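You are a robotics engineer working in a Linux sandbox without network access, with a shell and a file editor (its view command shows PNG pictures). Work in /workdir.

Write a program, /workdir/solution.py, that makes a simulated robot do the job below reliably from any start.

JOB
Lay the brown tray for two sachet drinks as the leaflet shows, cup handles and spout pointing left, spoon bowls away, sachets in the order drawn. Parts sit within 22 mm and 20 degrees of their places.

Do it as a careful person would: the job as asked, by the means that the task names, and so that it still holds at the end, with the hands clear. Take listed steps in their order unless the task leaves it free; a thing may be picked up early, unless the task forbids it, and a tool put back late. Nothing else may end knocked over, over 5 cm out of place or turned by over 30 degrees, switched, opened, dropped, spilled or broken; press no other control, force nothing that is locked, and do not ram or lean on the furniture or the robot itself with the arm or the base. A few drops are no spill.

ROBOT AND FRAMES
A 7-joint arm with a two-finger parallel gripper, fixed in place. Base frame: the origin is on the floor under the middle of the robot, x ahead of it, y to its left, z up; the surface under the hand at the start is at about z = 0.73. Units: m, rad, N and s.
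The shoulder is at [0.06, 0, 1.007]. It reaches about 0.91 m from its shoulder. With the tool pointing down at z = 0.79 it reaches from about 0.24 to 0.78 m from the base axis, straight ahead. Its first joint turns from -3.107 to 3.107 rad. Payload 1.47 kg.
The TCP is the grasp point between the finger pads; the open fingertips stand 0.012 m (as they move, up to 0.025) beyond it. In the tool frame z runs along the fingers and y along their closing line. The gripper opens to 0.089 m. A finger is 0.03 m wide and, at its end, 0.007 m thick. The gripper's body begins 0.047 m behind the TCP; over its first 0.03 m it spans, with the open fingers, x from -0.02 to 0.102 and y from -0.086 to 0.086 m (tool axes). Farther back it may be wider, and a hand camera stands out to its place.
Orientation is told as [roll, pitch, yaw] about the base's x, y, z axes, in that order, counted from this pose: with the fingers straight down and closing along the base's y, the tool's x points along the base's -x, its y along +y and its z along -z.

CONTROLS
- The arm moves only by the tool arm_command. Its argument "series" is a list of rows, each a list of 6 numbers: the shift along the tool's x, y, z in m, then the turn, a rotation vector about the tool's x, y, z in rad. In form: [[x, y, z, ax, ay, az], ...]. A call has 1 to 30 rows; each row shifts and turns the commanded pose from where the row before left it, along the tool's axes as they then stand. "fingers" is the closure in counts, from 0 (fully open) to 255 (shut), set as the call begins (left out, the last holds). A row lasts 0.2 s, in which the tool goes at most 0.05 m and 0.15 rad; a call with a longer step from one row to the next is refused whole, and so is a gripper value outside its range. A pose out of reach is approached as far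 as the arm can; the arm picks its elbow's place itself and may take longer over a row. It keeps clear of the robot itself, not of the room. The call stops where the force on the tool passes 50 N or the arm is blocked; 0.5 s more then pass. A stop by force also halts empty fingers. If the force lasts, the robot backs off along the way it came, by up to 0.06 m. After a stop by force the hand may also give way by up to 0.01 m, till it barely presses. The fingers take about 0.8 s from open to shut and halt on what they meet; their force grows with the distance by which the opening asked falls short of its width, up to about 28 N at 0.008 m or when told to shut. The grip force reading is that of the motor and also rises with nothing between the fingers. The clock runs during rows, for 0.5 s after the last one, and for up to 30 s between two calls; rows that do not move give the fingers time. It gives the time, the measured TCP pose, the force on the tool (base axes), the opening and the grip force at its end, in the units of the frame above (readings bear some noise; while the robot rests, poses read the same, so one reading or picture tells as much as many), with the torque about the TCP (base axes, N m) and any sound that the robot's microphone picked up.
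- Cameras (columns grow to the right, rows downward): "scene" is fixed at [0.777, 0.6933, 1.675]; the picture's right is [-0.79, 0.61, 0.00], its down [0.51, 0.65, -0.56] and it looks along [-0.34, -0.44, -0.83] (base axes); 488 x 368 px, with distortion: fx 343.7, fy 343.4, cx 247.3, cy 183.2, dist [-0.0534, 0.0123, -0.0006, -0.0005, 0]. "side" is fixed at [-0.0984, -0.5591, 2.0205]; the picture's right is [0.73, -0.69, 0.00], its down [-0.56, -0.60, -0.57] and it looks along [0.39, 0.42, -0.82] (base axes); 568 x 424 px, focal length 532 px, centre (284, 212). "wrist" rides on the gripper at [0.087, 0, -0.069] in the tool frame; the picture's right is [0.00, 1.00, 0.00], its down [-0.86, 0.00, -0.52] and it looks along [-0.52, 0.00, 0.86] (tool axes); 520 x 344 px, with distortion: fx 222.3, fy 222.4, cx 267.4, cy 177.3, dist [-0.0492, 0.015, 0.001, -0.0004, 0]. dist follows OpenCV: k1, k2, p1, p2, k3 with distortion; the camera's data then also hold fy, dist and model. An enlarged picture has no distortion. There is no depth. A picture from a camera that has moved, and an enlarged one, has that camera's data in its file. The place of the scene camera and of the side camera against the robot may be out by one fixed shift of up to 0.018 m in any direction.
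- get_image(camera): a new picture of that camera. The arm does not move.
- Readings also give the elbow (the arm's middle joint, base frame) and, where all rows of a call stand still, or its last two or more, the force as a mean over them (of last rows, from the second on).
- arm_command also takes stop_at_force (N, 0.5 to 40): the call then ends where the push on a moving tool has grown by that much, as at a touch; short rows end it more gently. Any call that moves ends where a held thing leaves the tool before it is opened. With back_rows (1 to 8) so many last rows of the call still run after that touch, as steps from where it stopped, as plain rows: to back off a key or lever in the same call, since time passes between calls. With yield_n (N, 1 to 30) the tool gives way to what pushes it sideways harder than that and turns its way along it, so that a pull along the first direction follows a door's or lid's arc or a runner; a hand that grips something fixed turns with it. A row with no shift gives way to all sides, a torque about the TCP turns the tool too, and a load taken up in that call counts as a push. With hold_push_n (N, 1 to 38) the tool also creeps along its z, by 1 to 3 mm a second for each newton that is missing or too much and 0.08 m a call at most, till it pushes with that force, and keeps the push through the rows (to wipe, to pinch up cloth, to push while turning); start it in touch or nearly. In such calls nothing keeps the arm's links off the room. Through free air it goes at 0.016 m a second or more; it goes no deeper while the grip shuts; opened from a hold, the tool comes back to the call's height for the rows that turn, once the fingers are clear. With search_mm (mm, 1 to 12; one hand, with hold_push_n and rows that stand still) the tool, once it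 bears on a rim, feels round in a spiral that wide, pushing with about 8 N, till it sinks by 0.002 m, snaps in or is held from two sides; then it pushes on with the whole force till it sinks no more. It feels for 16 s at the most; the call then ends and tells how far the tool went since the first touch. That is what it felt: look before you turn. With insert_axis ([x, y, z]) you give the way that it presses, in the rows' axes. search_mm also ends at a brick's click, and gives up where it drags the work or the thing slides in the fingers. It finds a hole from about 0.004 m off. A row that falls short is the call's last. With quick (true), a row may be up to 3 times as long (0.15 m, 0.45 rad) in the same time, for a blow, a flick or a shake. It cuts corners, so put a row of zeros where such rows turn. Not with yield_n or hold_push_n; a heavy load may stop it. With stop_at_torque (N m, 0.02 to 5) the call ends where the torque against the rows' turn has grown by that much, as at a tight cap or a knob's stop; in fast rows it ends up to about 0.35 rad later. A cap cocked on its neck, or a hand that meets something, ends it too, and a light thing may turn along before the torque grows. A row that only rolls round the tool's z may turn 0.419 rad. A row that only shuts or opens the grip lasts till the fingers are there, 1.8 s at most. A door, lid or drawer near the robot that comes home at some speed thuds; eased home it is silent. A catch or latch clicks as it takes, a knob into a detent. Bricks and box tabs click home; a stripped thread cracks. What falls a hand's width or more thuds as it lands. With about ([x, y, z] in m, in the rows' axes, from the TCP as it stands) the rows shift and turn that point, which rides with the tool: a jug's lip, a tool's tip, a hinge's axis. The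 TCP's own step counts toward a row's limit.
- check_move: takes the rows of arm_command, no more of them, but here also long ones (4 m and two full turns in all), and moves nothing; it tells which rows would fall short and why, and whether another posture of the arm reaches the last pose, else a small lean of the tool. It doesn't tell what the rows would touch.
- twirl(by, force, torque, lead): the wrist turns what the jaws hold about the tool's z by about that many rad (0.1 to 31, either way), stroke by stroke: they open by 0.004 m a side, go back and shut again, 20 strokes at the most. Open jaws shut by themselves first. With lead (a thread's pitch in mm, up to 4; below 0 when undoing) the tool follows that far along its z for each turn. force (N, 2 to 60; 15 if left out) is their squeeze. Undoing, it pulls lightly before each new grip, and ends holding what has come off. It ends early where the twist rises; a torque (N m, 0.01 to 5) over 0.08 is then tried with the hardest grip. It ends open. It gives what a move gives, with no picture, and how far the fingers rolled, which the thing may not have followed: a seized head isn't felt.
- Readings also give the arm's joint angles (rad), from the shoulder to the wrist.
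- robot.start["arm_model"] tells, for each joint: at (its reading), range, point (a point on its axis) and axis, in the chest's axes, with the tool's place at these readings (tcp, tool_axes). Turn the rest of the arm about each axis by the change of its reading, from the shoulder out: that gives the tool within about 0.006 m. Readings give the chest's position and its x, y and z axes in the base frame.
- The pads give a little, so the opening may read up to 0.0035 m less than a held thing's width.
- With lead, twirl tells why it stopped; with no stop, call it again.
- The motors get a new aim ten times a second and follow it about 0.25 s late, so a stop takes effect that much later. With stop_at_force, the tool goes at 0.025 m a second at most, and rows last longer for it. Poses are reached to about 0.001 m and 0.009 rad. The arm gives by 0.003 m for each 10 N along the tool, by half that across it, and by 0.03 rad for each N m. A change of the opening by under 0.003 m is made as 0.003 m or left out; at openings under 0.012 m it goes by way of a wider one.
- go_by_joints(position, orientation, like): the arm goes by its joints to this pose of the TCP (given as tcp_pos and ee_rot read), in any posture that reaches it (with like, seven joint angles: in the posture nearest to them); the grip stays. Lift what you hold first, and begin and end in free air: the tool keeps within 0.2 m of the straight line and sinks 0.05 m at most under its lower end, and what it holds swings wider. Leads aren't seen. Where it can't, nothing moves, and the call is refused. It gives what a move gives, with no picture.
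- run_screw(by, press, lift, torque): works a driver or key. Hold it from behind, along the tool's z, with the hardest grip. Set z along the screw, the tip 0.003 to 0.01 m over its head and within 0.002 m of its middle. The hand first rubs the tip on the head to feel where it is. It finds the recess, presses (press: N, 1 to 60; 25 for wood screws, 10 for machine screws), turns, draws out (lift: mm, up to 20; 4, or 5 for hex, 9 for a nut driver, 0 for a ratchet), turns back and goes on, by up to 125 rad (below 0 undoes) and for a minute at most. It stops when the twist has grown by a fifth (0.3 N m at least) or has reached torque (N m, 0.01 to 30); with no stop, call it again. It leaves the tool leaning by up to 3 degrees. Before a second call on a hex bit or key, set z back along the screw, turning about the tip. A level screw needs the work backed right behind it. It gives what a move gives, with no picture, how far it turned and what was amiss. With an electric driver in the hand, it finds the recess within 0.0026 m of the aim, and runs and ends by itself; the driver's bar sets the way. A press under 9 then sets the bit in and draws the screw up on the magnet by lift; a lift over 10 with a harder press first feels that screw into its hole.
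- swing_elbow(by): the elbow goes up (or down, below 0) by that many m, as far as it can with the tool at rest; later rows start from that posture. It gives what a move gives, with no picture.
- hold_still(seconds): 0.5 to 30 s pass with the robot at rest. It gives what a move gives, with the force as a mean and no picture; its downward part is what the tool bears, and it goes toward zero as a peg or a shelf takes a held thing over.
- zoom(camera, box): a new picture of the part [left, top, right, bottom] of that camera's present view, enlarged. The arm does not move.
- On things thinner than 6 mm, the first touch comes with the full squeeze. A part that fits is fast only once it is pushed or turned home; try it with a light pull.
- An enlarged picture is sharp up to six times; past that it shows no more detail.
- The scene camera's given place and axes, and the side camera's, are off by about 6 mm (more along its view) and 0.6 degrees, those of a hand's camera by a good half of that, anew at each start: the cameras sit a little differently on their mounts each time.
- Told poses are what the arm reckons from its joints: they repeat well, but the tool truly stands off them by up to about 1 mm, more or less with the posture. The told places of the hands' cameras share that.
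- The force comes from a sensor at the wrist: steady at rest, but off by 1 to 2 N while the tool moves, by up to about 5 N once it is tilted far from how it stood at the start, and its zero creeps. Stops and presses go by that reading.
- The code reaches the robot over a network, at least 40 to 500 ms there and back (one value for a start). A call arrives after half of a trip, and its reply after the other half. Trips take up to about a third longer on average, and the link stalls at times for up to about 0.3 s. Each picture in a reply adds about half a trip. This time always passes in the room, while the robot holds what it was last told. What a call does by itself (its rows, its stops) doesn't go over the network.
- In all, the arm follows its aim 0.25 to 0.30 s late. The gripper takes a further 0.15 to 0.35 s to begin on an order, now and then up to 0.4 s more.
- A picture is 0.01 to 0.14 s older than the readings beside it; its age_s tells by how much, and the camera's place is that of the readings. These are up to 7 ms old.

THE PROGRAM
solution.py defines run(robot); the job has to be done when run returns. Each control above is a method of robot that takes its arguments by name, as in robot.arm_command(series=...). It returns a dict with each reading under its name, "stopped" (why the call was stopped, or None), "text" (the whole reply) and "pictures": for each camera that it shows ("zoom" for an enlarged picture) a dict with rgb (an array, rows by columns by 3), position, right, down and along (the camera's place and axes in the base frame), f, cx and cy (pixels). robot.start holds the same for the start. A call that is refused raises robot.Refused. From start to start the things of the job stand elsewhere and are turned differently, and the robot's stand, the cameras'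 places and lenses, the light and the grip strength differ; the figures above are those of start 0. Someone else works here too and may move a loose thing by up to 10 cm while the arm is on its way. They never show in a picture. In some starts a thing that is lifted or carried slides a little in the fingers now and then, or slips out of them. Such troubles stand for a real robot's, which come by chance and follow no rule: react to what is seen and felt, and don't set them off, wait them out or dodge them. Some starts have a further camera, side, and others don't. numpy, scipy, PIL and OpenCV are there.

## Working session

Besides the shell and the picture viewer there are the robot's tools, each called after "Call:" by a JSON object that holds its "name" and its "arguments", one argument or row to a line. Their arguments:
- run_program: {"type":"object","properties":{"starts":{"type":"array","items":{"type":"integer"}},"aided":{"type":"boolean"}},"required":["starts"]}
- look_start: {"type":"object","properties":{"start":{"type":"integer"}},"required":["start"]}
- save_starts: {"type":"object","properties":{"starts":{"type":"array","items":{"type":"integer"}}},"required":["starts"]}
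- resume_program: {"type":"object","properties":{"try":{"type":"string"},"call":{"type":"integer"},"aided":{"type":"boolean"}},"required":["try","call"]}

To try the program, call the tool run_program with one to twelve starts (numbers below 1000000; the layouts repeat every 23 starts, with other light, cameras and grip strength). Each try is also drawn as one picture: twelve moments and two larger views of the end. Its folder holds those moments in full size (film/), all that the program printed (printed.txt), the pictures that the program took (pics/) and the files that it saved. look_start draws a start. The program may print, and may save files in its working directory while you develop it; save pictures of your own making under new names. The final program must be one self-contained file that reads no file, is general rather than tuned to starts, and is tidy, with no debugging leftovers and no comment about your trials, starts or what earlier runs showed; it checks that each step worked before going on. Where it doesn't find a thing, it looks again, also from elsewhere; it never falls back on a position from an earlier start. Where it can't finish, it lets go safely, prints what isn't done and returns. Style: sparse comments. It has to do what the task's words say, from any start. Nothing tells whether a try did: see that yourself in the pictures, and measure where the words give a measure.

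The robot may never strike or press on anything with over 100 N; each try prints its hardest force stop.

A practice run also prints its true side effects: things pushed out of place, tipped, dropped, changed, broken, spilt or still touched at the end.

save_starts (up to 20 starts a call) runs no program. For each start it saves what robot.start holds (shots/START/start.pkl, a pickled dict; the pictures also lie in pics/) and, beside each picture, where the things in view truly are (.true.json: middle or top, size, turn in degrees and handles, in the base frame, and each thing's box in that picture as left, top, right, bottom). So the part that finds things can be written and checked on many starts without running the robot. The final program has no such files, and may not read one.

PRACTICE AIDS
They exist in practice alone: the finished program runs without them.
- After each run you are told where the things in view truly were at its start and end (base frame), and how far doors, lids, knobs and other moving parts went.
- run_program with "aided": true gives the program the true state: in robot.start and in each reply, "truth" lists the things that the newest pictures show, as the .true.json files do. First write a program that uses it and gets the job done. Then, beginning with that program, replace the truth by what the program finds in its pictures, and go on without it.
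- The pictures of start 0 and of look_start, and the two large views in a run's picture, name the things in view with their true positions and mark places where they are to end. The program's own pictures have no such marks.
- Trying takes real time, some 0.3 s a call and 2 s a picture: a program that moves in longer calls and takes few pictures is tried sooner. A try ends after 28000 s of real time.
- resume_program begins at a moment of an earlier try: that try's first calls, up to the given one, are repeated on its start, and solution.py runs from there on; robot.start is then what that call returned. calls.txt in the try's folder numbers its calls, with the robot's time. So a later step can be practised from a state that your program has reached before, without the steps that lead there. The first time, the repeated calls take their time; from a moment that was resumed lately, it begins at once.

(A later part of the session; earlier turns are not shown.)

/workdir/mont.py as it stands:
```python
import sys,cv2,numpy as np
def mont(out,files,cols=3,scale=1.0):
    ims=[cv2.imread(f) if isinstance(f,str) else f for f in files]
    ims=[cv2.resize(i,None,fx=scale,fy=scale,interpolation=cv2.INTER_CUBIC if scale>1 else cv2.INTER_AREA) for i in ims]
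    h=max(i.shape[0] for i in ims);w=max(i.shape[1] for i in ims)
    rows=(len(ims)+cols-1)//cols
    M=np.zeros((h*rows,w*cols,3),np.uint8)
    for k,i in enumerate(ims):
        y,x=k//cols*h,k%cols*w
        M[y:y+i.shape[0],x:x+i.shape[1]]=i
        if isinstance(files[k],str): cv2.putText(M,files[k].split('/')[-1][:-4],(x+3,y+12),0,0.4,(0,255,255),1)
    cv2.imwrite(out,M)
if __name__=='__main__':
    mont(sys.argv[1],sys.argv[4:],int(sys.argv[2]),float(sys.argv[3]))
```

```bash
cd /workdir; cat > core.py <<'E'
import numpy as np
import cv2
from scipy.spatial.transform import Rotation

PI = np.pi
TABLE = 0.73
X, Y, UP = np.eye(3)
TOOL_DOWN = np.diag([-1.0, 1.0, -1.0])
OPEN = 0.0888


def turn(v):
    return Rotation.from_rotvec(v).as_matrix()


def rotvec(R):
    return Rotation.from_matrix(R).as_rotvec()


def rz(a):
    return turn(a * UP)


def unit(v):
    return v / np.linalg.norm(v, axis=-1, keepdims=True)


def heading(a):
    return np.array([np.cos(a), np.sin(a), 0.0])


def wrap(a, period=2 * PI):
    return (a + period / 2) % period - period / 2


def tool(yaw, tilt=0.0, towards=0.0):
    """Tool axes with the camera on the side `yaw` and the fingers leaning by `tilt` to heading `towards`."""
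    return turn(-tilt * heading(towards + PI / 2)) @ rz(yaw + PI) @ TOOL_DOWN


def tip_reach(width):
    return np.sqrt(0.055 ** 2 - (width / 2 - 0.009) ** 2) - 0.030


class Kinematics:
    def __init__(self, start):
        model, chest = start['arm_model'], np.array(start['chest position'])
        self.at, self.range = np.array(model['at']), np.array(model['range'])
        self.point, self.axis = np.array(model['point']) + chest, unit(np.array(model['axis']))
        self.tcp = np.array(model['tcp']) + chest
        self.axes = Rotation.from_matrix(np.array(model['tool_axes']).T).as_matrix()
        self.cross = np.cross(np.eye(3), self.axis[:, None, :])
        self.shoulder = self.point[1]

    def forward(self, q):
        d = (q - self.at)[..., None, None]
        E = np.eye(3) + np.sin(d) * self.cross + (1 - np.cos(d)) * (self.cross @ self.cross)
        R, t = np.tile(np.eye(3), (len(q), 1, 1)), 0.0
        points, axes = np.empty((2, len(q), 7, 3))
        for i in range(7):
            points[:, i], axes[:, i] = R @ self.point[i] + t, R @ self.axis[i]
            R = R @ E[:, i]
            t = points[:, i] - R @ self.point[i]
        return R @ self.tcp + t, R @ self.axes, points, axes

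    def inverse(self, p, R):
        """Elbow-up postures for many poses, and which of them are comfortably in reach."""
        free = [0, 1, 3, 4, 5, 6]
        w = p - 0.25 * R[:, :, 2] - self.shoulder
        q = np.tile([0, 0.2, 0, 1.8, 0, 1.2, 0], (len(p), 1))
        q[:, 0] = np.arctan2(w[:, 1], w[:, 0])
        x = np.einsum('nij,ni->nj', self.forward(q)[1], R[:, :, 0])
        q[:, 6] = np.arctan2(x[:, 1], x[:, 0])
        low, high = [-2.4, -1.0, 0, 0.55, -2.9, 0.12, -99], [2.4, 1.9, 0, 3.0, 2.9, 2.9, 99]
        for _ in range(30):
            pc, Rc, points, axes = self.forward(q)
            e = np.hstack([p - pc, 0.3 * rotvec(R @ Rc.transpose(0, 2, 1))])
            J = np.concatenate([np.cross(axes, pc[:, None] - points), 0.3 * axes], axis=2)[:, free]
            dq = np.linalg.solve(J @ J.transpose(0, 2, 1) + 2e-4 * np.eye(6), J @ e[..., None])[..., 0]
            q[:, free] += dq / np.maximum(1, np.abs(dq).max(axis=1, keepdims=True) / 0.35)
            q = np.clip(q, low, high)
        q[:, 6] = wrap(q[:, 6])
        return q, (np.linalg.norm(e, axis=1) < 5e-4) & (np.abs(q[:, 6]) < 2.85)
E
cat > exp_head.py <<'E'
np.set_printoptions(precision=3, suppress=True, linewidth=150)
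def rpy(R): return Rotation.from_matrix(R @ TOOL_DOWN).as_euler('xyz')
class A:
    def __init__(s, robot):
        s.r = robot; s.k = Kinematics(robot.start); s.upd(robot.start)
    def upd(s, o):
        s.o = o; s.p = np.array(o['tcp_pos'], float); s.R = Rotation.from_euler('xyz', o['ee_rot']).as_matrix() @ TOOL_DOWN
        s.q = np.array(o['joint angles']); return o
    def rows(s, poses, step, astep):
        out = []; p0, Ra = s.p, s.R
        for p, R in poses:
            rv = rotvec(Ra.T @ R); n = int(max(1, np.ceil(np.linalg.norm(p - p0) / step), np.ceil(np.linalg.norm(rv) / astep)))
            for i in range(n):
                out.append([float(v) for v in np.r_[(Ra @ turn(rv * i / n)).T @ (p - p0) / n, rv / n]])
            p0, Ra = p, R
        return out
    def path(s, poses, step=0.03, astep=0.12, **kw):
        rows = s.rows(poses, step, astep)
        for i in range(0, len(rows), 30):
            o = s.upd(s.r.arm_command(series=rows[i:i+30], **kw))
            if o['stopped']: print('STOP', o['stopped']); break
        return o
    def go(s, p, R=None, **kw): return s.path([(np.array(p, float), s.R if R is None else R)], **kw)
    def gj(s, p, R):
        q, ok = s.k.inverse(np.array([p], float), R[None]); assert ok[0], (p, q)
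        return s.upd(s.r.go_by_joints(position=list(map(float, p)), orientation=list(rpy(R)), like=list(q[0])))
    def grip(s, w, n=5):
        return s.upd(s.r.arm_command(series=[[0] * 6] * n, fingers=int(np.interp(w, [0, 0.0192, 0.044, 0.0888], [255, 200, 128, 0]))))
    def say(s, tag, *names):
        o = s.o; print(tag, 'p', s.p, 'w', o['width'], 'gf', o['gripper_force'], 'F', o.get('mean force', o['wrist_force']), 'T', o['wrist_torque'], o.get('sound', ''))
        for t in o.get('truth', []):
            if t['name'] in names and np.linalg.norm(np.array(t['centre'])[:2] - s.p[:2]) < 0.17: print('     ', t['name'], t['centre'], 'yaw', t['yaw'], 'tilt', t['tilt'], t['foot_top_z'])
    def snap(s, tag, *names, cam='wrist'):
        o = s.r.get_image(camera=cam); s.o = dict(s.o, truth=o.get('truth', [])); s.say(tag, *names)
def fzoom(robot, cam, P, half):
    c = robot.start['pictures'][cam]; v = np.asarray(P) - c['position']; z = v @ c['along']
    u = c['cx'] + c['f'] * (v @ c['right']) / z; w = c['cy'] + c['f'] * (v @ c['down']) / z
    H, W = c['rgb'].shape[:2]; h = max(H / 12, half * c['f'] / z); hw = h * W / H
    u = np.clip(u, hw, W - hw); w = np.clip(w, h, H - h)
    return robot.zoom(camera=cam, box=[int(u - hw), int(w - h), int(u + hw), int(w + h)])
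E
cat core.py exp_head.py > lib1.py; python3 - <<'E'
from lib1 import *
import pickle,time
st=pickle.load(open('shots/6/start.pkl','rb')); k=Kinematics(st)
for c in ([0.311,0.425],[0.304,-0.235],[0.362,0.227],[0.362,0.017]):
    P=[];Rs=[];L=[]
    for ph in np.radians(np.arange(-180,180,30)):
        for s in (1,-1):
            R=tool(ph+s*PI/2,np.radians(50),ph); P.append(np.r_[c,0.76]-0.09*heading(ph)); Rs.append(R); L.append((round(np.degrees(ph)),s))
    t=time.time();q,ok=k.inverse(np.array(P),np.array(Rs)); print(c,time.time()-t)
    for l,a,b in zip(L,q,ok):
        if l[1]==1: print(l,a,b)
E
```

```text
[0.311, 0.425] 0.016469478607177734
(-180, 1) [0.666 1.148 0.    0.968 0.502 1.753 2.138] True
(-150, 1) [ 0.823  1.9    0.     0.55   2.9    1.995 -1.534] False
(-120, 1) [ 1.123  1.9    0.     0.55  -0.663  2.9    0.801] False
(-90, 1) [ 1.259  1.9    0.     0.55  -2.9    2.016 -1.602] False
(-60, 1) [ 1.414  1.127  0.     1.008 -0.51   1.731  1.002] True
(-30, 1) [ 1.526  0.736  0.     1.743 -0.79   1.277  0.964] True
(0, 1) [ 1.535  0.447  0.     2.269 -1.267  0.931  1.031] True
(30, 1) [ 1.358  0.239  0.     2.61  -2.067  0.702  1.234] True
(60, 1) [1.028 0.162 0.    2.721 2.9   0.614 1.581] False
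(90, 1) [0.706 0.245 0.    2.601 2.03  0.708 1.918] True
(120, 1) [0.537 0.457 0.    2.251 1.243 0.943 2.116] True
(150, 1) [0.551 0.749 0.    1.72  0.776 1.292 2.177] True
[0.304, -0.235] 0.015787124633789062
(-180, 1) [-0.424  0.759  0.     1.67  -0.321  1.54   1.299] True
(-150, 1) [-0.216  0.562  0.     2.04  -0.564  1.307  1.204] True
(-120, 1) [-0.057  0.333  0.     2.451 -0.896  1.068  1.206] True
(-90, 1) [-0.014  0.089  0.     2.847 -1.415  0.887  1.304] True
(-60, 1) [-0.373 -0.347  0.     3.    -2.29   0.689  1.322] False
(-30, 1) [-1.075 -0.468  0.     3.     2.371  0.614  1.865] False
(0, 1) [-1.514  0.071  0.     2.874  1.462  0.878  1.828] True
(30, 1) [-1.484  0.316  0.     2.48   0.926  1.053  1.931] True
(60, 1) [-1.331  0.546  0.     2.069  0.584  1.289  1.941] True
(90, 1) [-1.125  0.747  0.     1.694  0.337  1.525  1.853] True
(120, 1) [-0.895  0.88   0.     1.441  0.117  1.687  1.683] True
(150, 1) [-0.655  0.885  0.     1.431 -0.102  1.693  1.473] True
[0.362, 0.227] 0.015041589736938477
(-180, 1) [0.369 0.918 0.    1.377 0.281 1.681 1.846] True
(-150, 1) [0.591 1.052 0.    1.12  0.054 1.84  1.629] True
(-120, 1) [ 0.819  0.997  0.     1.225 -0.178  1.776  1.386] True
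(-90, 1) [ 1.031  0.804  0.     1.594 -0.405  1.543  1.215] True
(-60, 1) [ 1.208  0.566  0.     2.039 -0.673  1.261  1.141] True
(-30, 1) [ 1.31   0.318  0.     2.48  -1.071  1.002  1.175] True
(0, 1) [ 1.244  0.077  0.     2.864 -1.726  0.825  1.311] True
(30, 1) [ 0.795 -0.124  0.     3.    -2.823  0.714  1.503] False
(60, 1) [ 0.19  -0.023  0.     3.     2.163  0.773  1.749] True
(90, 1) [-0.022  0.205  0.     2.668  1.332  0.908  1.914] True
(120, 1) [0.02  0.452 0.    2.246 0.833 1.135 1.998] True
(150, 1) [0.17  0.696 0.    1.796 0.519 1.415 1.973] True
[0.362, 0.017] 0.015896320343017578
(-180, 1) [0.029 0.785 0.    1.616 0.022 1.613 1.59 ] True
(-150, 1) [ 0.28   0.739  0.     1.702 -0.186  1.558  1.415] True
(-120, 1) [ 0.519  0.6    0.     1.965 -0.403  1.392  1.288] True
(-90, 1) [ 0.733  0.406  0.     2.32  -0.663  1.18   1.24 ] True
(-60, 1) [ 0.892  0.18   0.     2.704 -1.029  0.987  1.282] True
(-30, 1) [ 0.902 -0.107  0.     3.    -1.583  0.86   1.365] False
(0, 1) [ 0.009 -1.     0.     3.    -2.9    0.12   1.396] False
(30, 1) [-0.726 -0.344  0.     3.     1.676  0.82   1.895] False
(60, 1) [-0.801  0.128  0.     2.786  1.128  0.953  1.84 ] True
(90, 1) [-0.661  0.36   0.     2.401  0.73   1.136  1.901] True
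(120, 1) [-0.456  0.562  0.     2.035  0.453  1.349  1.871] True
(150, 1) [-0.22   0.716  0.     1.747  0.231  1.53   1.76 ] True
```

```bash
cd /workdir; cat lib1.py > solution.py; cat >> solution.py <<'E'
def run(robot):
    a = A(robot)
    for c, ph, dest, ph2, th, w0 in (([0.311, 0.425], 0.0, [0.362, 0.227], PI / 2 + 0.3, 50, 0.016), ([0.304, -0.235], 0.2, [0.362, 0.017], PI-0.5, 43, 0.016)):
        th = np.radians(th); e = PI / 2 - th
        R = tool(ph + PI / 2, th, ph); z = R[:, 2]; up = np.cos(e) * UP + np.sin(e) * heading(ph)
        depth = (0.0145 - 0.0015 - 0.007 * np.cos(e)) / np.sin(e)
        rim = np.r_[c, TABLE + 0.0145] - 0.0725 * heading(ph)
        g = rim + z * depth + up * w0 / 2 - z * tip_reach(w0)
        a.gj(g - 0.03 * heading(ph) + 0.15 * UP, R); a.grip(w0); a.snap('above', 'saucer')
        a.go(g - 0.025 * heading(ph) + 0.015 * UP); a.go(g - 0.025 * heading(ph), stop_at_force=5); a.snap('pre', 'saucer'); print(a.p - g)
        a.go(g, stop_at_force=5); a.snap('in', 'saucer'); print(a.p - g)
        fzoom(robot, 'scene', rim, 0.08)
        a.grip(0); a.snap('shut', 'saucer')
        for dz in (0.01, 0.02, 0.03, 0.08):
            a.go(g + dz * UP, step=0.01); a.upd(robot.hold_still(seconds=0.5)); a.snap('lift', 'saucer')
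        fzoom(robot, 'scene', rim + 0.05 * UP, 0.08)
        T = rz(ph2 - ph); g2 = np.r_[dest, TABLE + 0.004] + T @ (g - np.r_[c, TABLE])
        a.go(g + 0.14 * UP); a.go(g2 + 0.14 * UP, T @ R); a.snap('carried', 'saucer')
        a.go(g2 + 0.05 * UP)
        for dz in (0.04, 0.03, 0.02, 0.01, 0.005, 0.002):
            a.go(g2 + dz * UP, stop_at_force=10); a.upd(robot.hold_still(seconds=0.5)); a.snap('down %.3f' % dz, 'saucer')
        fzoom(robot, 'scene', g2, 0.08)
        a.grip(w0 - 0.002); a.snap('open', 'saucer')
        a.go(a.p - 0.025 * heading(ph2), step=0.005); a.go(a.p + 0.15 * UP); a.snap('away', 'saucer')
E
```

```text
(no output)
```

Call:
{"name": "run_program", "arguments": {
  "starts": [6],
  "aided": true
}}

```text
start 6: the program ran to its end; ended at 102 s after 104 calls; force stops 0; side effects: none; picture: runs/009_start6/film.png
truly, at the start (base frame, m): serving tray middle [0.42, 0.09, 0.74], turned -90.0 degrees; saucer middle [0.311, 0.425, 0.739], turned -95.0 degrees; cup middle [0.479, 0.394, 0.76], turned -25.0 degrees; spoon middle [0.49, 0.516, 0.809], turned -157.0 degrees; saucer middle [0.304, -0.235, 0.739], turned -99.0 degrees; cup middle [0.479, -0.214, 0.76], turned 25.0 degrees; spoon middle [0.492, 0.537, 0.809], turned 140.0 degrees; sachet rack middle [0.456, -0.369, 0.746], turned 14.0 degrees; orange sachet middle [0.646, -0.225, 0.775], turned -90.0 degrees; lemon sachet middle [0.582, -0.225, 0.775], turned -90.0 degrees; berry sachet middle [0.614, -0.225, 0.775], turned -90.0 degrees; hot water pot middle [0.696, 0.487, 0.776], turned -141.0 degrees; pot lid middle [0.309, 0.569, 0.744], turned -130.0 degrees; sugar bowl middle [0.688, -0.33, 0.757], turned 142.0 degrees; sugar lid middle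 [0.292, -0.415, 0.743], turned 128.0 degrees; leaflet middle [0.707, 0.123, 0.863], turned -84.0 degrees
truly, at the end (base frame, m): serving tray middle [0.42, 0.09, 0.74], turned -90.0 degrees; saucer middle [0.36, 0.23, 0.744], turned 12.0 degrees; cup middle [0.479, 0.394, 0.76], turned -25.0 degrees; spoon middle [0.49, 0.516, 0.809], turned -157.0 degrees; saucer middle [0.367, 0.015, 0.744], turned 39.0 degrees; cup middle [0.479, -0.214, 0.76], turned 25.0 degrees; spoon middle [0.492, 0.537, 0.809], turned 140.0 degrees; sachet rack middle [0.456, -0.369, 0.746], turned 14.0 degrees; orange sachet middle [0.646, -0.225, 0.775], turned -90.0 degrees; lemon sachet middle [0.582, -0.225, 0.775], turned -90.0 degrees; berry sachet middle [0.614, -0.225, 0.775], turned -90.0 degrees; hot water pot middle [0.696, 0.487, 0.776], turned -141.0 degrees; pot lid middle [0.309, 0.569, 0.744], turned -130.0 degrees; sugar bowl middle [0.688, -0.33, 0.757], turned 142.0 degrees; sugar lid middle [0.292, -0.415, 0.743], turned 128.0 degrees; leaflet middle [0.707, 0.123, 0.863], turned -84.0 degrees
, -0.02, -0.02] 
      saucer [0.304, -0.235, 0.739] yaw -99.0 tilt 0 [0.73, 0.748]
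[-0.024 -0.005  0.   ]
in p [ 0.229 -0.25   0.76 ] w 0.0168 gf 0.0 F [-0.1, 0.1, 0.2] T [-0.01, 0.01, -0.01] 
      saucer [0.304, -0.235, 0.739] yaw -99.0 tilt 0 [0.73, 0.748]
[-0. -0. -0.]
shut p [ 0.229 -0.25   0.76 ] w 0.0092 gf 27.4 F [-0.19, 0.52, 1.44] T [0.04, -0.32, 0.04] 
      saucer [0.305, -0.235, 0.74] yaw -100.0 tilt 1 [0.729, 0.751]
lift p [ 0.231 -0.25   0.769] w 0.008 gf 28.0 F [0.9, 0.62, 1.73] T [0.06, -0.35, 0.02] 
      saucer [0.306, -0.234, 0.743] yaw -99.0 tilt 6 [0.724, 0.762]
lift p [ 0.229 -0.25   0.78 ] w 0.0068 gf 27.2 F [0.43, 0.2, 1.78] T [0.04, -0.29, -0.01] 
      saucer [0.303, -0.235, 0.747] yaw -99.0 tilt 12 [0.718, 0.776]
lift p [ 0.229 -0.25   0.79 ] w 0.0056 gf 27.1 F [0.36, 0.11, 1.85] T [0.01, -0.25, -0.04] 
      saucer [0.302, -0.235, 0.75] yaw -99.0 tilt 18 [0.714, 0.787]
lift p [ 0.23 -0.25  0.84] w 0.0044 gf 26.4 F [0.16, -0.01, -1.46] T [-0.03, 0.12, 0.0] 
      saucer [0.295, -0.237, 0.787] yaw -97.0 tilt 31 [0.731, 0.842]
carried p [ 0.431 -0.019  0.906] w 0.0044 gf 26.0 F [-0.1, 0.0, -1.1] T [-0.04, -0.1, 0.0] 
      saucer [0.373, 0.012, 0.852] yaw 43.0 tilt 32 [0.796, 0.909]
down 0.040 p [ 0.429 -0.02   0.805] w 0.0044 gf 26.2 F [1.24, -0.62, 2.81] T [0.09, 0.16, 0.02] 
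      saucer [0.367, 0.015, 0.759] yaw 41.0 tilt 24 [0.713, 0.805]
down 0.030 p [ 0.429 -0.02   0.795] w 0.0052 gf 26.8 F [1.06, -0.52, 4.0] T [0.18, 0.28, 0.0] 
      saucer [0.364, 0.017, 0.755] yaw 40.0 tilt 18 [0.718, 0.792]
down 0.020 p [ 0.428 -0.02   0.784] w 0.0064 gf 27.6 F [1.3, -1.17, 4.21] T [0.19, 0.3, 0.03] 
      saucer [0.362, 0.018, 0.751] yaw 39.0 tilt 11 [0.724, 0.778]
down 0.010 p [ 0.429 -0.019  0.774] w 0.0072 gf 28.0 F [1.29, -1.15, 3.54] T [0.17, 0.32, 0.05] 
      saucer [0.36, 0.02, 0.748] yaw 39.0 tilt 5 [0.73, 0.765]
down 0.005 p [ 0.429 -0.019  0.769] w 0.0076 gf 28.0 F [0.62, -0.87, 3.59] T [0.18, 0.32, 0.04] 
      saucer [0.36, 0.021, 0.746] yaw 39.0 tilt 3 [0.732, 0.759]
down 0.002 p [ 0.429 -0.019  0.766] w 0.008 gf 27.7 F [0.82, 0.42, 3.53] T [0.16, 0.33, -0.04] 
      saucer [0.36, 0.02, 0.745] yaw 39.0 tilt 1 [0.734, 0.755]
open p [ 0.429 -0.02   0.767] w 0.014 gf 0.2 F [-0.22, 0.03, 0.27] T [0.0, -0.01, 0.0] 
      saucer [0.36, 0.02, 0.744] yaw 38.0 tilt 0 [0.735, 0.753]
away p [ 0.449 -0.032  0.915] w 0.014 gf 0.1 F [-0.2, 0.0, 0.1] T [0.0, 0.0, 0.0] 
      saucer [0.367, 0.015, 0.744] yaw 39.0 tilt 0 [0.735, 0.753]
```

```bash
cd /workdir; d=$(ls -d runs/* | tail -1); cat $d/printed.txt | head -60; python3 mont.py pics/a.png 4 0.9 $d/pics/*zoom.png $(ls $d/pics/*wrist.png | sed -n '4p;5p;9p;16p;17p;18p')
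```

```text
above p [0.204 0.425 0.909] w 0.0156 gf 0.0 F [0.19, 0.15, 0.16] T [-0.03, 0.01, -0.02] 
      saucer [0.311, 0.425, 0.739] yaw -95.0 tilt 0 [0.73, 0.748]
pre p [0.208 0.425 0.759] w 0.0156 gf 0.1 F [0.1, 0.2, 0.2] T [-0.03, 0.03, -0.02] 
      saucer [0.311, 0.425, 0.739] yaw -95.0 tilt 0 [0.73, 0.748]
[-0.025 -0.     0.   ]
in p [0.234 0.424 0.759] w 0.0156 gf 0.1 F [-0.1, 0.1, 0.3] T [-0.02, 0.02, 0.0] 
      saucer [0.311, 0.425, 0.739] yaw -95.0 tilt 0 [0.73, 0.748]
[ 0.    -0.001  0.   ]
shut p [0.233 0.424 0.76 ] w 0.0076 gf 28.0 F [-0.29, -0.02, 1.57] T [-0.03, -0.32, -0.03] 
      saucer [0.313, 0.425, 0.74] yaw -95.0 tilt 2 [0.729, 0.752]
lift p [0.235 0.425 0.768] w 0.0064 gf 27.6 F [1.41, -0.47, 1.8] T [-0.03, -0.29, -0.06] 
      saucer [0.313, 0.426, 0.743] yaw -95.0 tilt 7 [0.725, 0.762]
lift p [0.233 0.425 0.78 ] w 0.0052 gf 26.7 F [0.74, 0.07, 1.46] T [-0.03, -0.29, -0.01] 
      saucer [0.31, 0.426, 0.747] yaw -95.0 tilt 13 [0.721, 0.774]
lift p [0.233 0.425 0.788] w 0.0044 gf 26.0 F [0.13, 0.21, -0.4] T [-0.04, 0.0, -0.04] 
      saucer [0.309, 0.426, 0.751] yaw -95.0 tilt 18 [0.718, 0.783]
lift p [0.234 0.425 0.839] w 0.0044 gf 26.6 F [-0.1, 0.1, -1.45] T [-0.01, 0.08, 0.0] 
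      saucer [0.306, 0.426, 0.795] yaw -94.0 tilt 24 [0.755, 0.835]
carried p [0.385 0.154 0.904] w 0.0044 gf 26.4 F [-0.3, 0.0, -1.3] T [-0.11, -0.05, -0.03] 
      saucer [0.364, 0.223, 0.859] yaw 12.0 tilt 25 [0.818, 0.901]
down 0.040 p [0.385 0.152 0.803] w 0.0044 gf 26.5 F [-0.17, -0.36, -0.3] T [-0.05, -0.02, -0.01] 
      saucer [0.363, 0.222, 0.759] yaw 13.0 tilt 24 [0.719, 0.8]
down 0.030 p [0.385 0.153 0.793] w 0.0044 gf 26.4 F [-0.05, -0.72, 1.55] T [0.09, 0.0, -0.01] 
      saucer [0.362, 0.225, 0.755] yaw 13.0 tilt 18 [0.723, 0.788]
down 0.020 p [0.385 0.152 0.784] w 0.0052 gf 26.3 F [0.13, -1.73, 4.06] T [0.34, 0.06, -0.03] 
      saucer [0.362, 0.227, 0.752] yaw 13.0 tilt 12 [0.726, 0.778]
down 0.010 p [0.385 0.153 0.773] w 0.006 gf 27.2 F [-0.11, -0.95, 3.74] T [0.35, 0.09, -0.01] 
      saucer [0.361, 0.23, 0.748] yaw 13.0 tilt 6 [0.73, 0.766]
down 0.005 p [0.385 0.153 0.768] w 0.0068 gf 27.6 F [-0.14, -0.71, 3.54] T [0.34, 0.1, -0.03] 
      saucer [0.36, 0.23, 0.746] yaw 13.0 tilt 3 [0.733, 0.759]
down 0.002 p [0.385 0.153 0.765] w 0.0068 gf 27.9 F [0.78, -1.01, 3.67] T [0.34, 0.1, -0.11] 
      saucer [0.36, 0.23, 0.745] yaw 12.0 tilt 2 [0.733, 0.757]
open p [0.385 0.153 0.765] w 0.014 gf 0.2 F [-0.31, 0.3, 0.65] T [-0.03, -0.02, -0.01] 
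      saucer [0.36, 0.23, 0.744] yaw 12.0 tilt 0 [0.735, 0.753]
away p [0.392 0.13  0.915] w 0.014 gf 0.0 F [-0.2, 0.0, 0.0] T [0.01, -0.01, -0.01] 
      saucer [0.36, 0.23, 0.744] yaw 12.0 tilt 0 [0.735, 0.753]
above p [ 0.2   -0.256  0.91 ] w 0.0168 gf 0.1 F [0.02, 0.21, 0.0] T [-0.02, 0.01, -0.02] 
      saucer [0.304, -0.235, 0.739] yaw -99.0 tilt 0 [0.73, 0.748]
pre p [ 0.205 -0.255  0.76 ] w 0.0168 gf 0.0 F [-0.2, 0.2, 0.0] T [-0.02, -0.02, -0.02] 
      saucer [0.304, -0.235, 0.739] yaw -99.0 tilt 0 [0.73, 0.748]
[-0.024 -0.005  0.   ]
in p [ 0.229 -0.25   0.76 ] w 0.0168 gf 0.0 F [-0.1, 0.1, 0.2] T [-0.01, 0.01, -0.01] 
      saucer [0.304, -0.235, 0.739] yaw -99.0 tilt 0 [0.73, 0.748]
[-0. -0. -0.]
shut p [ 0.229 -0.25   0.76 ] w 0.0092 gf 27.4 F [-0.19, 0.52, 1.44] T [0.04, -0.32, 0.04] 
      saucer [0.305, -0.235, 0.74] yaw -100.0 tilt 1 [0.729, 0.751]
lift p [ 0.231 -0.25   0.769] w 0.008 gf 28.0 F [0.9, 0.62, 1.73] T [0.06, -0.35, 0.02] 
      saucer [0.306, -0.234, 0.743] yaw -99.0 tilt 6 [0.724, 0.762]
lift p [ 0.229 -0.25   0.78 ] w 0.0068 gf 27.2 F [0.43, 0.2, 1.78] T [0.04, -0.29, -0.01] 
      saucer [0.303, -0.235, 0.747] yaw -99.0 tilt 12 [0.718, 0.776]
lift p [ 0.229 -0.25   0.79 ] w 0.0056 gf 27.1 F [0.36, 0.11, 1.85] T [0.01, -0.25, -0.04] 
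      saucer [0.302, -0.235, 0.75] yaw -99.0 tilt 18 [0.714, 0.787]
lift p [ 0.23 -0.25  0.84] w 0.0044 gf 26.4 F [0.16, -0.01, -1.46] T [-0.03, 0.12, 0.0] 
      saucer [0.295, -0.237, 0.787] yaw -97.0 tilt 31 [0.731, 0.842]
carried p [ 0.431 -0.019  0.906] w 0.0044 gf 26.0 F [-0.1, 0.0, -1.1] T [-0.04, -0.1, 0.0] 
      saucer [0.373, 0.012, 0.852] yaw 43.0 tilt 32 [0.796, 0.909]
down 0.040 p [ 0.429 -0.02   0.805] w 0.0044 gf 26.2 F [1.24, -0.62, 2.81] T [0.09, 0.16, 0.02] 
      saucer [0.367, 0.015, 0.759] yaw 41.0 tilt 24 [0.713, 0.805]
down 0.030 p [ 0.429 -0.02   0.795] w 0.0052 gf 26.8 F [1.06, -0.52, 4.0] T [0.18, 0.28, 0.0] 
      saucer [0.364, 0.017, 0.755] yaw 40.0 tilt 18 [0.718, 0.792]
```

View /workdir/pics/a.png

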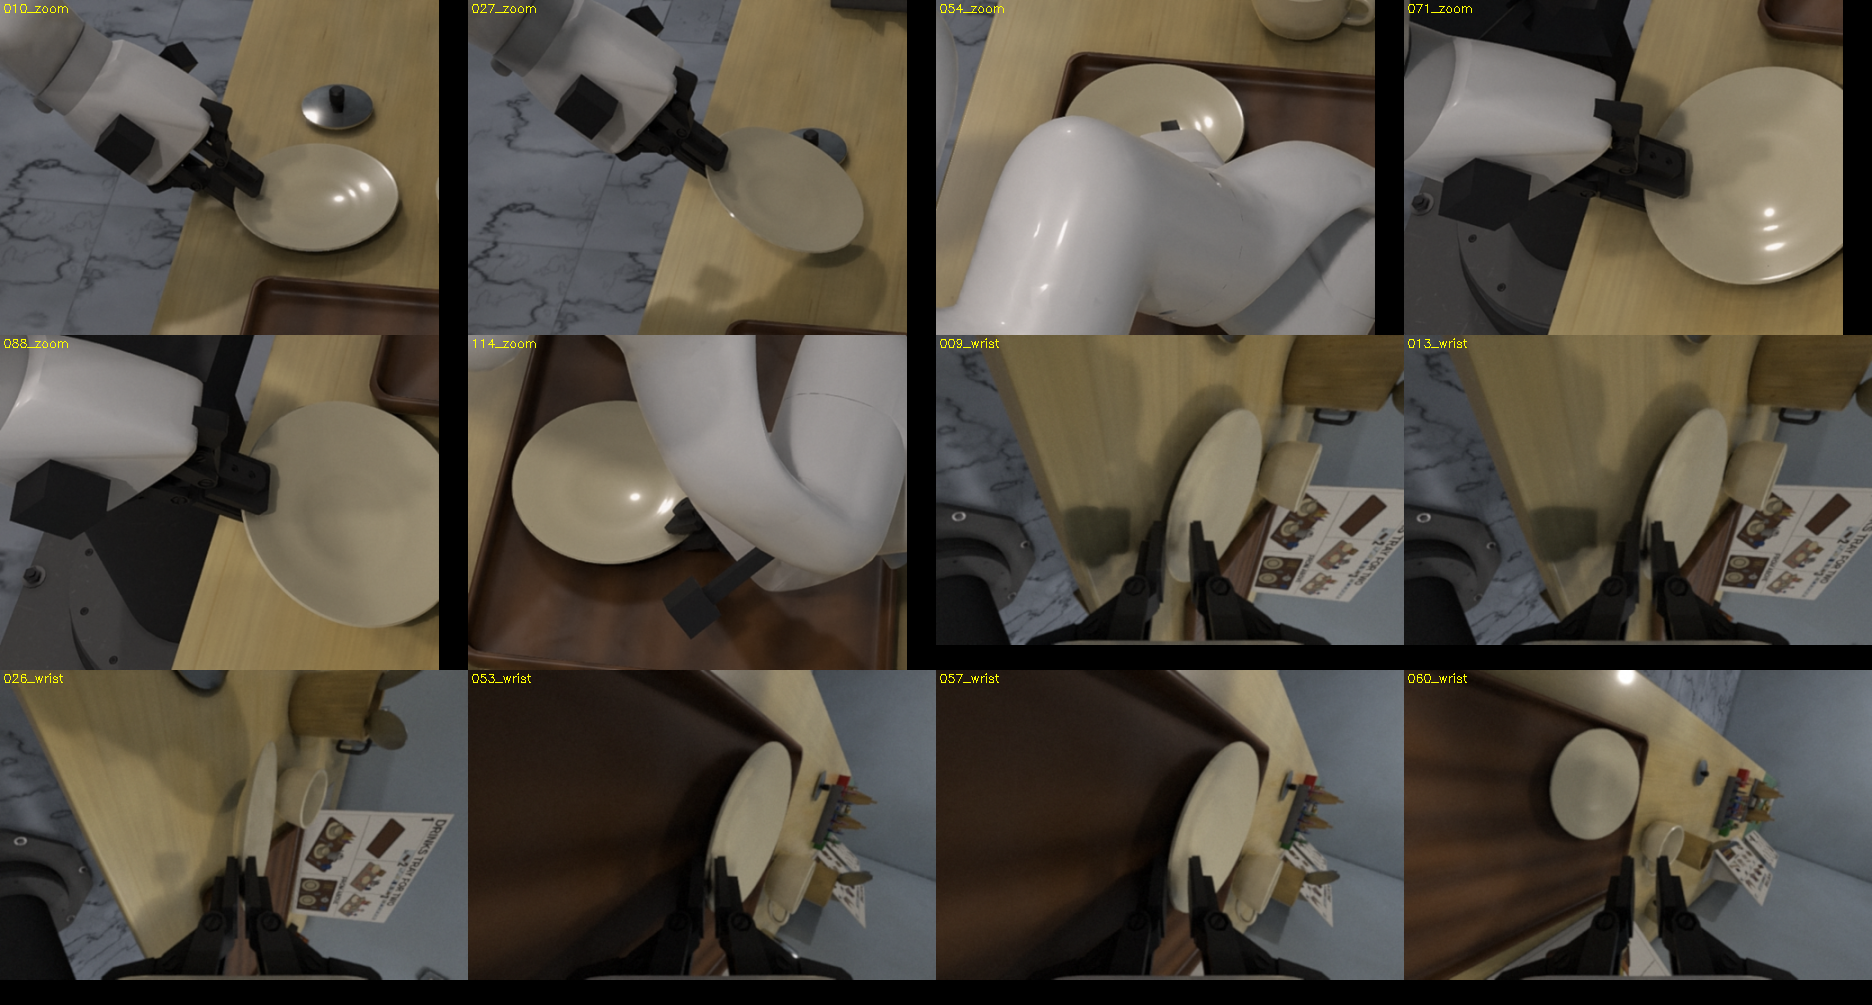

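```bash
cd /workdir; cat lib1.py > solution.py; cat >> solution.py <<'E'
def run(robot):
    a = A(robot)
    for c, yaw, lam, sg, dest, beta in (([0.49, 0.516, 0.809], -157, 41, 1, [0.376, 0.124], 50), ([0.492, 0.537, 0.809], 140, 32, -1, [0.376, -0.086], 110)):
        lam = np.radians(lam); d = heading(np.radians(yaw)); beta = np.radians(beta)
        ax = d * np.sin(lam) + UP * np.cos(lam); n = sg * (-d * np.cos(lam) + UP * np.sin(lam)); b = np.cross(n, ax)
        S = np.column_stack([ax, b, n]); bowl = np.array(c) + 0.057 * ax + 0.002 * n
        def T(beta, s):
            z = np.array([-np.sin(beta), 0, -np.cos(beta)]); x = s * np.array([np.cos(beta), 0, -np.sin(beta)])
            return np.column_stack([x, np.cross(z, x), z])
        s = -1
        R = S @ T(beta, s); pad = np.array([s * 0.006, 0, tip_reach(0.038) - 0.009])
        g = bowl - R @ pad
        print(a.k.inverse(np.array([g, g + 0.1 * ax]), np.array([R, R])))
        a.gj(g + 0.08 * UP - 0.03 * unit(g * [1, 1, 0]), R); a.grip(0.05); a.snap('above', 'spoon')
        a.go(g - 0.04 * R[:, 2]); a.go(g, stop_at_force=4); a.snap('in', 'spoon'); print(a.p - g)
        a.grip(0.0); a.snap('shut', 'spoon')
        a.go(g + 0.03 * ax, step=0.01); a.snap('lift', 'spoon')
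        a.go(g + 0.03 * ax + 0.10 * UP - 0.04 * unit(g * [1, 1, 0]), step=0.02); a.snap('lift', 'spoon')
        robot.zoom(camera='wrist', box=[190, 120, 345, 260])
        bf = np.radians(48); Rf = T(bf, s); L = 0.145; end = np.r_[dest, 0.7355] - 0.088 * X
        el = max(beta - bf, 0.15)
        arc = lambda e, dl=0: end + (L + dl) * np.array([np.cos(e), 0, np.sin(e)]) - Rf @ pad + 0.004 * UP
        Rf0 = turn(-(el - (beta - bf)) * Y) @ Rf
        a.go([0.4, 0.3, 1.0]); a.go(arc(el) + 0.08 * UP, Rf0); a.snap('carried', 'spoon')
        a.go(arc(el) + 0.02 * UP); a.go(arc(el) - 0.015 * UP, stop_at_force=1.5, step=0.003); a.upd(robot.hold_still(seconds=0.5)); a.snap('touch', 'spoon'); print(a.p - arc(el))
        fzoom(robot, 'scene', a.p - 0.05 * UP, 0.1)
        es = np.linspace(el, 0.045, 13)
        for i in range(0, 12, 3):
            a.path([(arc(e), Rf) for e in es[i + 1:i + 4]], step=0.006, stop_at_force=15); a.upd(robot.hold_still(seconds=0.5)); a.snap('arc %.2f' % es[i + 3], 'spoon')
        fzoom(robot, 'scene', a.p - 0.05 * X, 0.1)
        a.grip(0.05); a.snap('open', 'spoon'); a.go(a.p + 0.15 * UP); a.snap('away', 'spoon')
E
```

```text
(no output)
```

Call:
{"name": "run_program", "arguments": {
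  "starts": [6],
  "aided": true
}}

```text
start 6: the program ran to its end; ended at 88 s after 76 calls; force stops 0; side effects: none; picture: runs/010_start6/film.png
truly, at the start (base frame, m): serving tray middle [0.42, 0.09, 0.74], turned -90.0 degrees; saucer middle [0.311, 0.425, 0.739], turned -95.0 degrees; cup middle [0.479, 0.394, 0.76], turned -25.0 degrees; spoon middle [0.49, 0.516, 0.809], turned -157.0 degrees; saucer middle [0.304, -0.235, 0.739], turned -99.0 degrees; cup middle [0.479, -0.214, 0.76], turned 25.0 degrees; spoon middle [0.492, 0.537, 0.809], turned 140.0 degrees; sachet rack middle [0.456, -0.369, 0.746], turned 14.0 degrees; orange sachet middle [0.646, -0.225, 0.775], turned -90.0 degrees; lemon sachet middle [0.582, -0.225, 0.775], turned -90.0 degrees; berry sachet middle [0.614, -0.225, 0.775], turned -90.0 degrees; hot water pot middle [0.696, 0.487, 0.776], turned -141.0 degrees; pot lid middle [0.309, 0.569, 0.744], turned -130.0 degrees; sugar bowl middle [0.688, -0.33, 0.757], turned 142.0 degrees; sugar lid middle [0.292, -0.415, 0.743], turned 128.0 degrees; leaflet middle [0.707, 0.123, 0.863], turned -84.0 degrees
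truly, at the end (base frame, m): serving tray middle [0.42, 0.09, 0.74], turned -90.0 degrees; saucer middle [0.311, 0.425, 0.739], turned -95.0 degrees; cup middle [0.479, 0.394, 0.76], turned -25.0 degrees; spoon middle [0.378, 0.123, 0.742], turned 0.0 degrees; saucer middle [0.304, -0.235, 0.739], turned -99.0 degrees; cup middle [0.479, -0.214, 0.76], turned 25.0 degrees; spoon middle [0.376, -0.091, 0.742], turned 6.0 degrees; sachet rack middle [0.456, -0.369, 0.746], turned 14.0 degrees; orange sachet middle [0.646, -0.225, 0.775], turned -90.0 degrees; lemon sachet middle [0.582, -0.225, 0.775], turned -90.0 degrees; berry sachet middle [0.614, -0.225, 0.775], turned -90.0 degrees; hot water pot middle [0.696, 0.487, 0.776], turned -141.0 degrees; pot lid middle [0.309, 0.569, 0.744], turned -130.0 degrees; sugar bowl middle [0.688, -0.33, 0.757], turned 142.0 degrees; sugar lid middle [0.292, -0.415, 0.743], turned 128.0 degrees; leaflet middle [0.707, 0.123, 0.863], turned -84.0 degrees
2 gf 0.1 F [-0.3, 0.2, 0.2] T [-0.02, -0.03, 0.02] 
      spoon [0.378, 0.123, 0.742] yaw 0.0 tilt 6 [0.732, 0.751]
(array([[ 1.021,  0.964,  0.   ,  0.878, -0.213,  1.337, -1.37 ],
       [ 1.104,  1.132,  0.   ,  0.55 , -0.207,  1.735, -1.37 ]]), array([ True, False]))
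above p [0.441 0.54  0.95 ] w 0.0512 gf 0.1 F [0.05, 0.17, 0.02] T [-0.04, 0.01, -0.01] 
      spoon [0.489, 0.534, 0.809] yaw 142.0 tilt 122 [0.73, 0.889]
in p [0.461 0.564 0.87 ] w 0.0512 gf 0.0 F [0.1, 0.5, 0.0] T [-0.06, 0.01, -0.01] 
      spoon [0.489, 0.534, 0.809] yaw 142.0 tilt 122 [0.73, 0.889]
[-0.     0.001  0.001]
shut p [0.46  0.564 0.87 ] w 0.038 gf 27.9 F [-0.13, 0.28, 0.2] T [-0.03, 0.0, 0.0] 
      spoon [0.492, 0.536, 0.81] yaw 138.0 tilt 122 [0.73, 0.889]
lift p [0.449 0.574 0.896] w 0.038 gf 28.1 F [0.2, -0.3, 0.3] T [-0.04, -0.05, 0.0] 
      spoon [0.48, 0.546, 0.835] yaw 138.0 tilt 122 [0.756, 0.915]
lift p [0.423 0.542 0.994] w 0.038 gf 28.2 F [-0.2, 0.1, -0.7] T [-0.02, -0.02, 0.0] 
      spoon [0.455, 0.515, 0.934] yaw 138.0 tilt 122 [0.854, 1.014]
carried p [ 0.363 -0.087  0.961] w 0.038 gf 27.8 F [-0.4, 0.4, -0.4] T [-0.04, -0.01, 0.06] 
      spoon [0.331, -0.087, 0.894] yaw 2.0 tilt 62 [0.812, 0.976]
STOP stopped in row 9: the force on the tool changed by as much as was asked; the commanded pose now lies on the row's line, as far along as the tool got
touch p [ 0.363 -0.086  0.883] w 0.038 gf 28.2 F [-0.23, 0.16, -0.28] T [-0.02, -0.01, 0.03] 
      spoon [0.331, -0.087, 0.817] yaw 2.0 tilt 61 [0.736, 0.897]
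[-0.     0.     0.001]
arc 0.82 p [ 0.394 -0.086  0.861] w 0.038 gf 28.0 F [-0.35, 0.22, 0.25] T [0.0, 0.06, 0.01] 
      spoon [0.35, -0.088, 0.803] yaw 3.0 tilt 46 [0.734, 0.872]
arc 0.56 p [ 0.417 -0.086  0.831] w 0.038 gf 27.6 F [-0.11, 0.42, 0.58] T [0.01, 0.07, 0.0] 
      spoon [0.363, -0.089, 0.785] yaw 4.0 tilt 30 [0.734, 0.837]
arc 0.30 p [ 0.434 -0.086  0.798] w 0.038 gf 28.1 F [-0.29, -0.14, 0.2] T [-0.01, 0.01, 0.03] 
      spoon [0.374, -0.09, 0.765] yaw 5.0 tilt 17 [0.733, 0.797]
arc 0.04 p [ 0.439 -0.086  0.762] w 0.038 gf 27.8 F [-3.11, 0.0, 7.21] T [-0.17, 0.14, -0.04] 
      spoon [0.376, -0.092, 0.744] yaw 6.0 tilt 11 [0.732, 0.756]
open p [ 0.439 -0.086  0.762] w 0.0504 gf 0.0 F [-0.03, 0.09, 0.21] T [0.0, 0.01, 0.02] 
      spoon [0.376, -0.091, 0.742] yaw 6.0 tilt 6 [0.732, 0.751]
away p [ 0.439 -0.086  0.911] w 0.0504 gf 0.1 F [-0.2, -0.1, -0.4] T [0.01, 0.02, 0.01] 
      spoon [0.376, -0.091, 0.742] yaw 6.0 tilt 6 [0.732, 0.751]
```

```bash
cd /workdir; d=$(ls -d runs/* | tail -1); cat $d/printed.txt | head -42; python3 mont.py pics/a.png 4 0.9 $d/pics/*zoom.png $(ls $d/pics/*wrist.png | sed -n '3p;4p;16p;17p;18p;26p')
```

```text
(array([[ 0.9  ,  0.681,  0.   ,  1.365, -0.009,  1.081,  0.503],
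       [ 0.954,  0.405,  0.   ,  1.578, -0.01 ,  1.144,  0.556]]), array([ True,  True]))
above p [0.442 0.482 0.949] w 0.0508 gf 0.0 F [0.1, 0.14, 0.07] T [-0.03, 0.02, 0.0] 
      spoon [0.49, 0.516, 0.809] yaw -157.0 tilt 49 [0.738, 0.881]
      spoon [0.492, 0.537, 0.809] yaw 140.0 tilt 122 [0.731, 0.888]
in p [0.462 0.504 0.868] w 0.0508 gf 0.1 F [-0.2, -0.3, 0.4] T [0.04, -0.03, 0.01] 
      spoon [0.49, 0.516, 0.809] yaw -157.0 tilt 49 [0.738, 0.881]
      spoon [0.492, 0.537, 0.809] yaw 140.0 tilt 122 [0.731, 0.888]
[-0.    -0.    -0.001]
shut p [0.462 0.504 0.867] w 0.038 gf 27.8 F [-0.18, -0.08, 0.35] T [0.02, -0.03, 0.01] 
      spoon [0.49, 0.516, 0.809] yaw -157.0 tilt 49 [0.738, 0.881]
      spoon [0.492, 0.537, 0.809] yaw 140.0 tilt 122 [0.731, 0.888]
lift p [0.444 0.497 0.891] w 0.038 gf 28.0 F [0.1, 0.1, -0.2] T [0.01, -0.01, 0.0] 
      spoon [0.471, 0.509, 0.833] yaw -157.0 tilt 49 [0.762, 0.905]
      spoon [0.489, 0.534, 0.809] yaw 142.0 tilt 122 [0.73, 0.889]
lift p [0.417 0.467 0.991] w 0.038 gf 27.6 F [0.0, 0.0, 0.0] T [-0.01, 0.02, 0.0] 
      spoon [0.445, 0.479, 0.933] yaw -157.0 tilt 49 [0.862, 1.005]
      spoon [0.489, 0.534, 0.809] yaw 142.0 tilt 122 [0.73, 0.889]
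carried p [0.438 0.124 0.856] w 0.038 gf 27.7 F [-0.2, 0.2, -0.1] T [-0.02, -0.02, 0.03] 
      spoon [0.378, 0.125, 0.831] yaw -1.0 tilt 9 [0.81, 0.852]
STOP stopped in row 12: the force on the tool changed by as much as was asked; the commanded pose now lies on the row's line, as far along as the tool got
touch p [0.438 0.125 0.763] w 0.038 gf 27.7 F [-0.32, 0.0, 0.03] T [-0.01, 0.0, 0.01] 
      spoon [0.377, 0.126, 0.745] yaw -1.0 tilt 2 [0.735, 0.755]
[-0.     0.001 -0.013]
arc 0.12 p [0.44  0.124 0.772] w 0.038 gf 27.4 F [-0.23, 0.18, -0.26] T [-0.01, -0.02, 0.03] 
      spoon [0.377, 0.124, 0.761] yaw 0.0 tilt 5 [0.747, 0.776]
arc 0.10 p [0.44  0.123 0.768] w 0.038 gf 27.4 F [-0.3, 0.11, -0.3] T [-0.01, -0.01, 0.03] 
      spoon [0.377, 0.124, 0.757] yaw 0.0 tilt 5 [0.743, 0.771]
arc 0.07 p [0.44  0.125 0.764] w 0.038 gf 28.3 F [-0.25, 0.04, -0.22] T [0.01, -0.02, 0.0] 
      spoon [0.377, 0.125, 0.753] yaw 0.0 tilt 5 [0.739, 0.768]
arc 0.04 p [0.44  0.123 0.762] w 0.038 gf 28.1 F [-0.67, -0.19, 3.83] T [0.0, 0.0, 0.02] 
      spoon [0.377, 0.124, 0.751] yaw 0.0 tilt 4 [0.737, 0.765]
open p [0.44  0.123 0.762] w 0.0512 gf 0.0 F [-0.33, 0.14, 0.13] T [-0.01, -0.03, 0.02] 
      spoon [0.378, 0.123, 0.742] yaw 0.0 tilt 6 [0.732, 0.751]
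away p [0.439 0.123 0.911] w 0.0512 gf 0.1 F [-0.3, 0.2, 0.2] T [-0.02, -0.03, 0.02] 
      spoon [0.378, 0.123, 0.742] yaw 0.0 tilt 6 [0.732, 0.751]
(array([[ 1.021,  0.964,  0.   ,  0.878, -0.213,  1.337, -1.37 ],
       [ 1.104,  1.132,  0.   ,  0.55 , -0.207,  1.735, -1.37 ]]), array([ True, False]))
above p [0.441 0.54  0.95 ] w 0.0512 gf 0.1 F [0.05, 0.17, 0.02] T [-0.04, 0.01, -0.01] 
      spoon [0.489, 0.534, 0.809] yaw 142.0 tilt 122 [0.73, 0.889]
in p [0.461 0.564 0.87 ] w 0.0512 gf 0.0 F [0.1, 0.5, 0.0] T [-0.06, 0.01, -0.01] 
      spoon [0.489, 0.534, 0.809] yaw 142.0 tilt 122 [0.73, 0.889]
```

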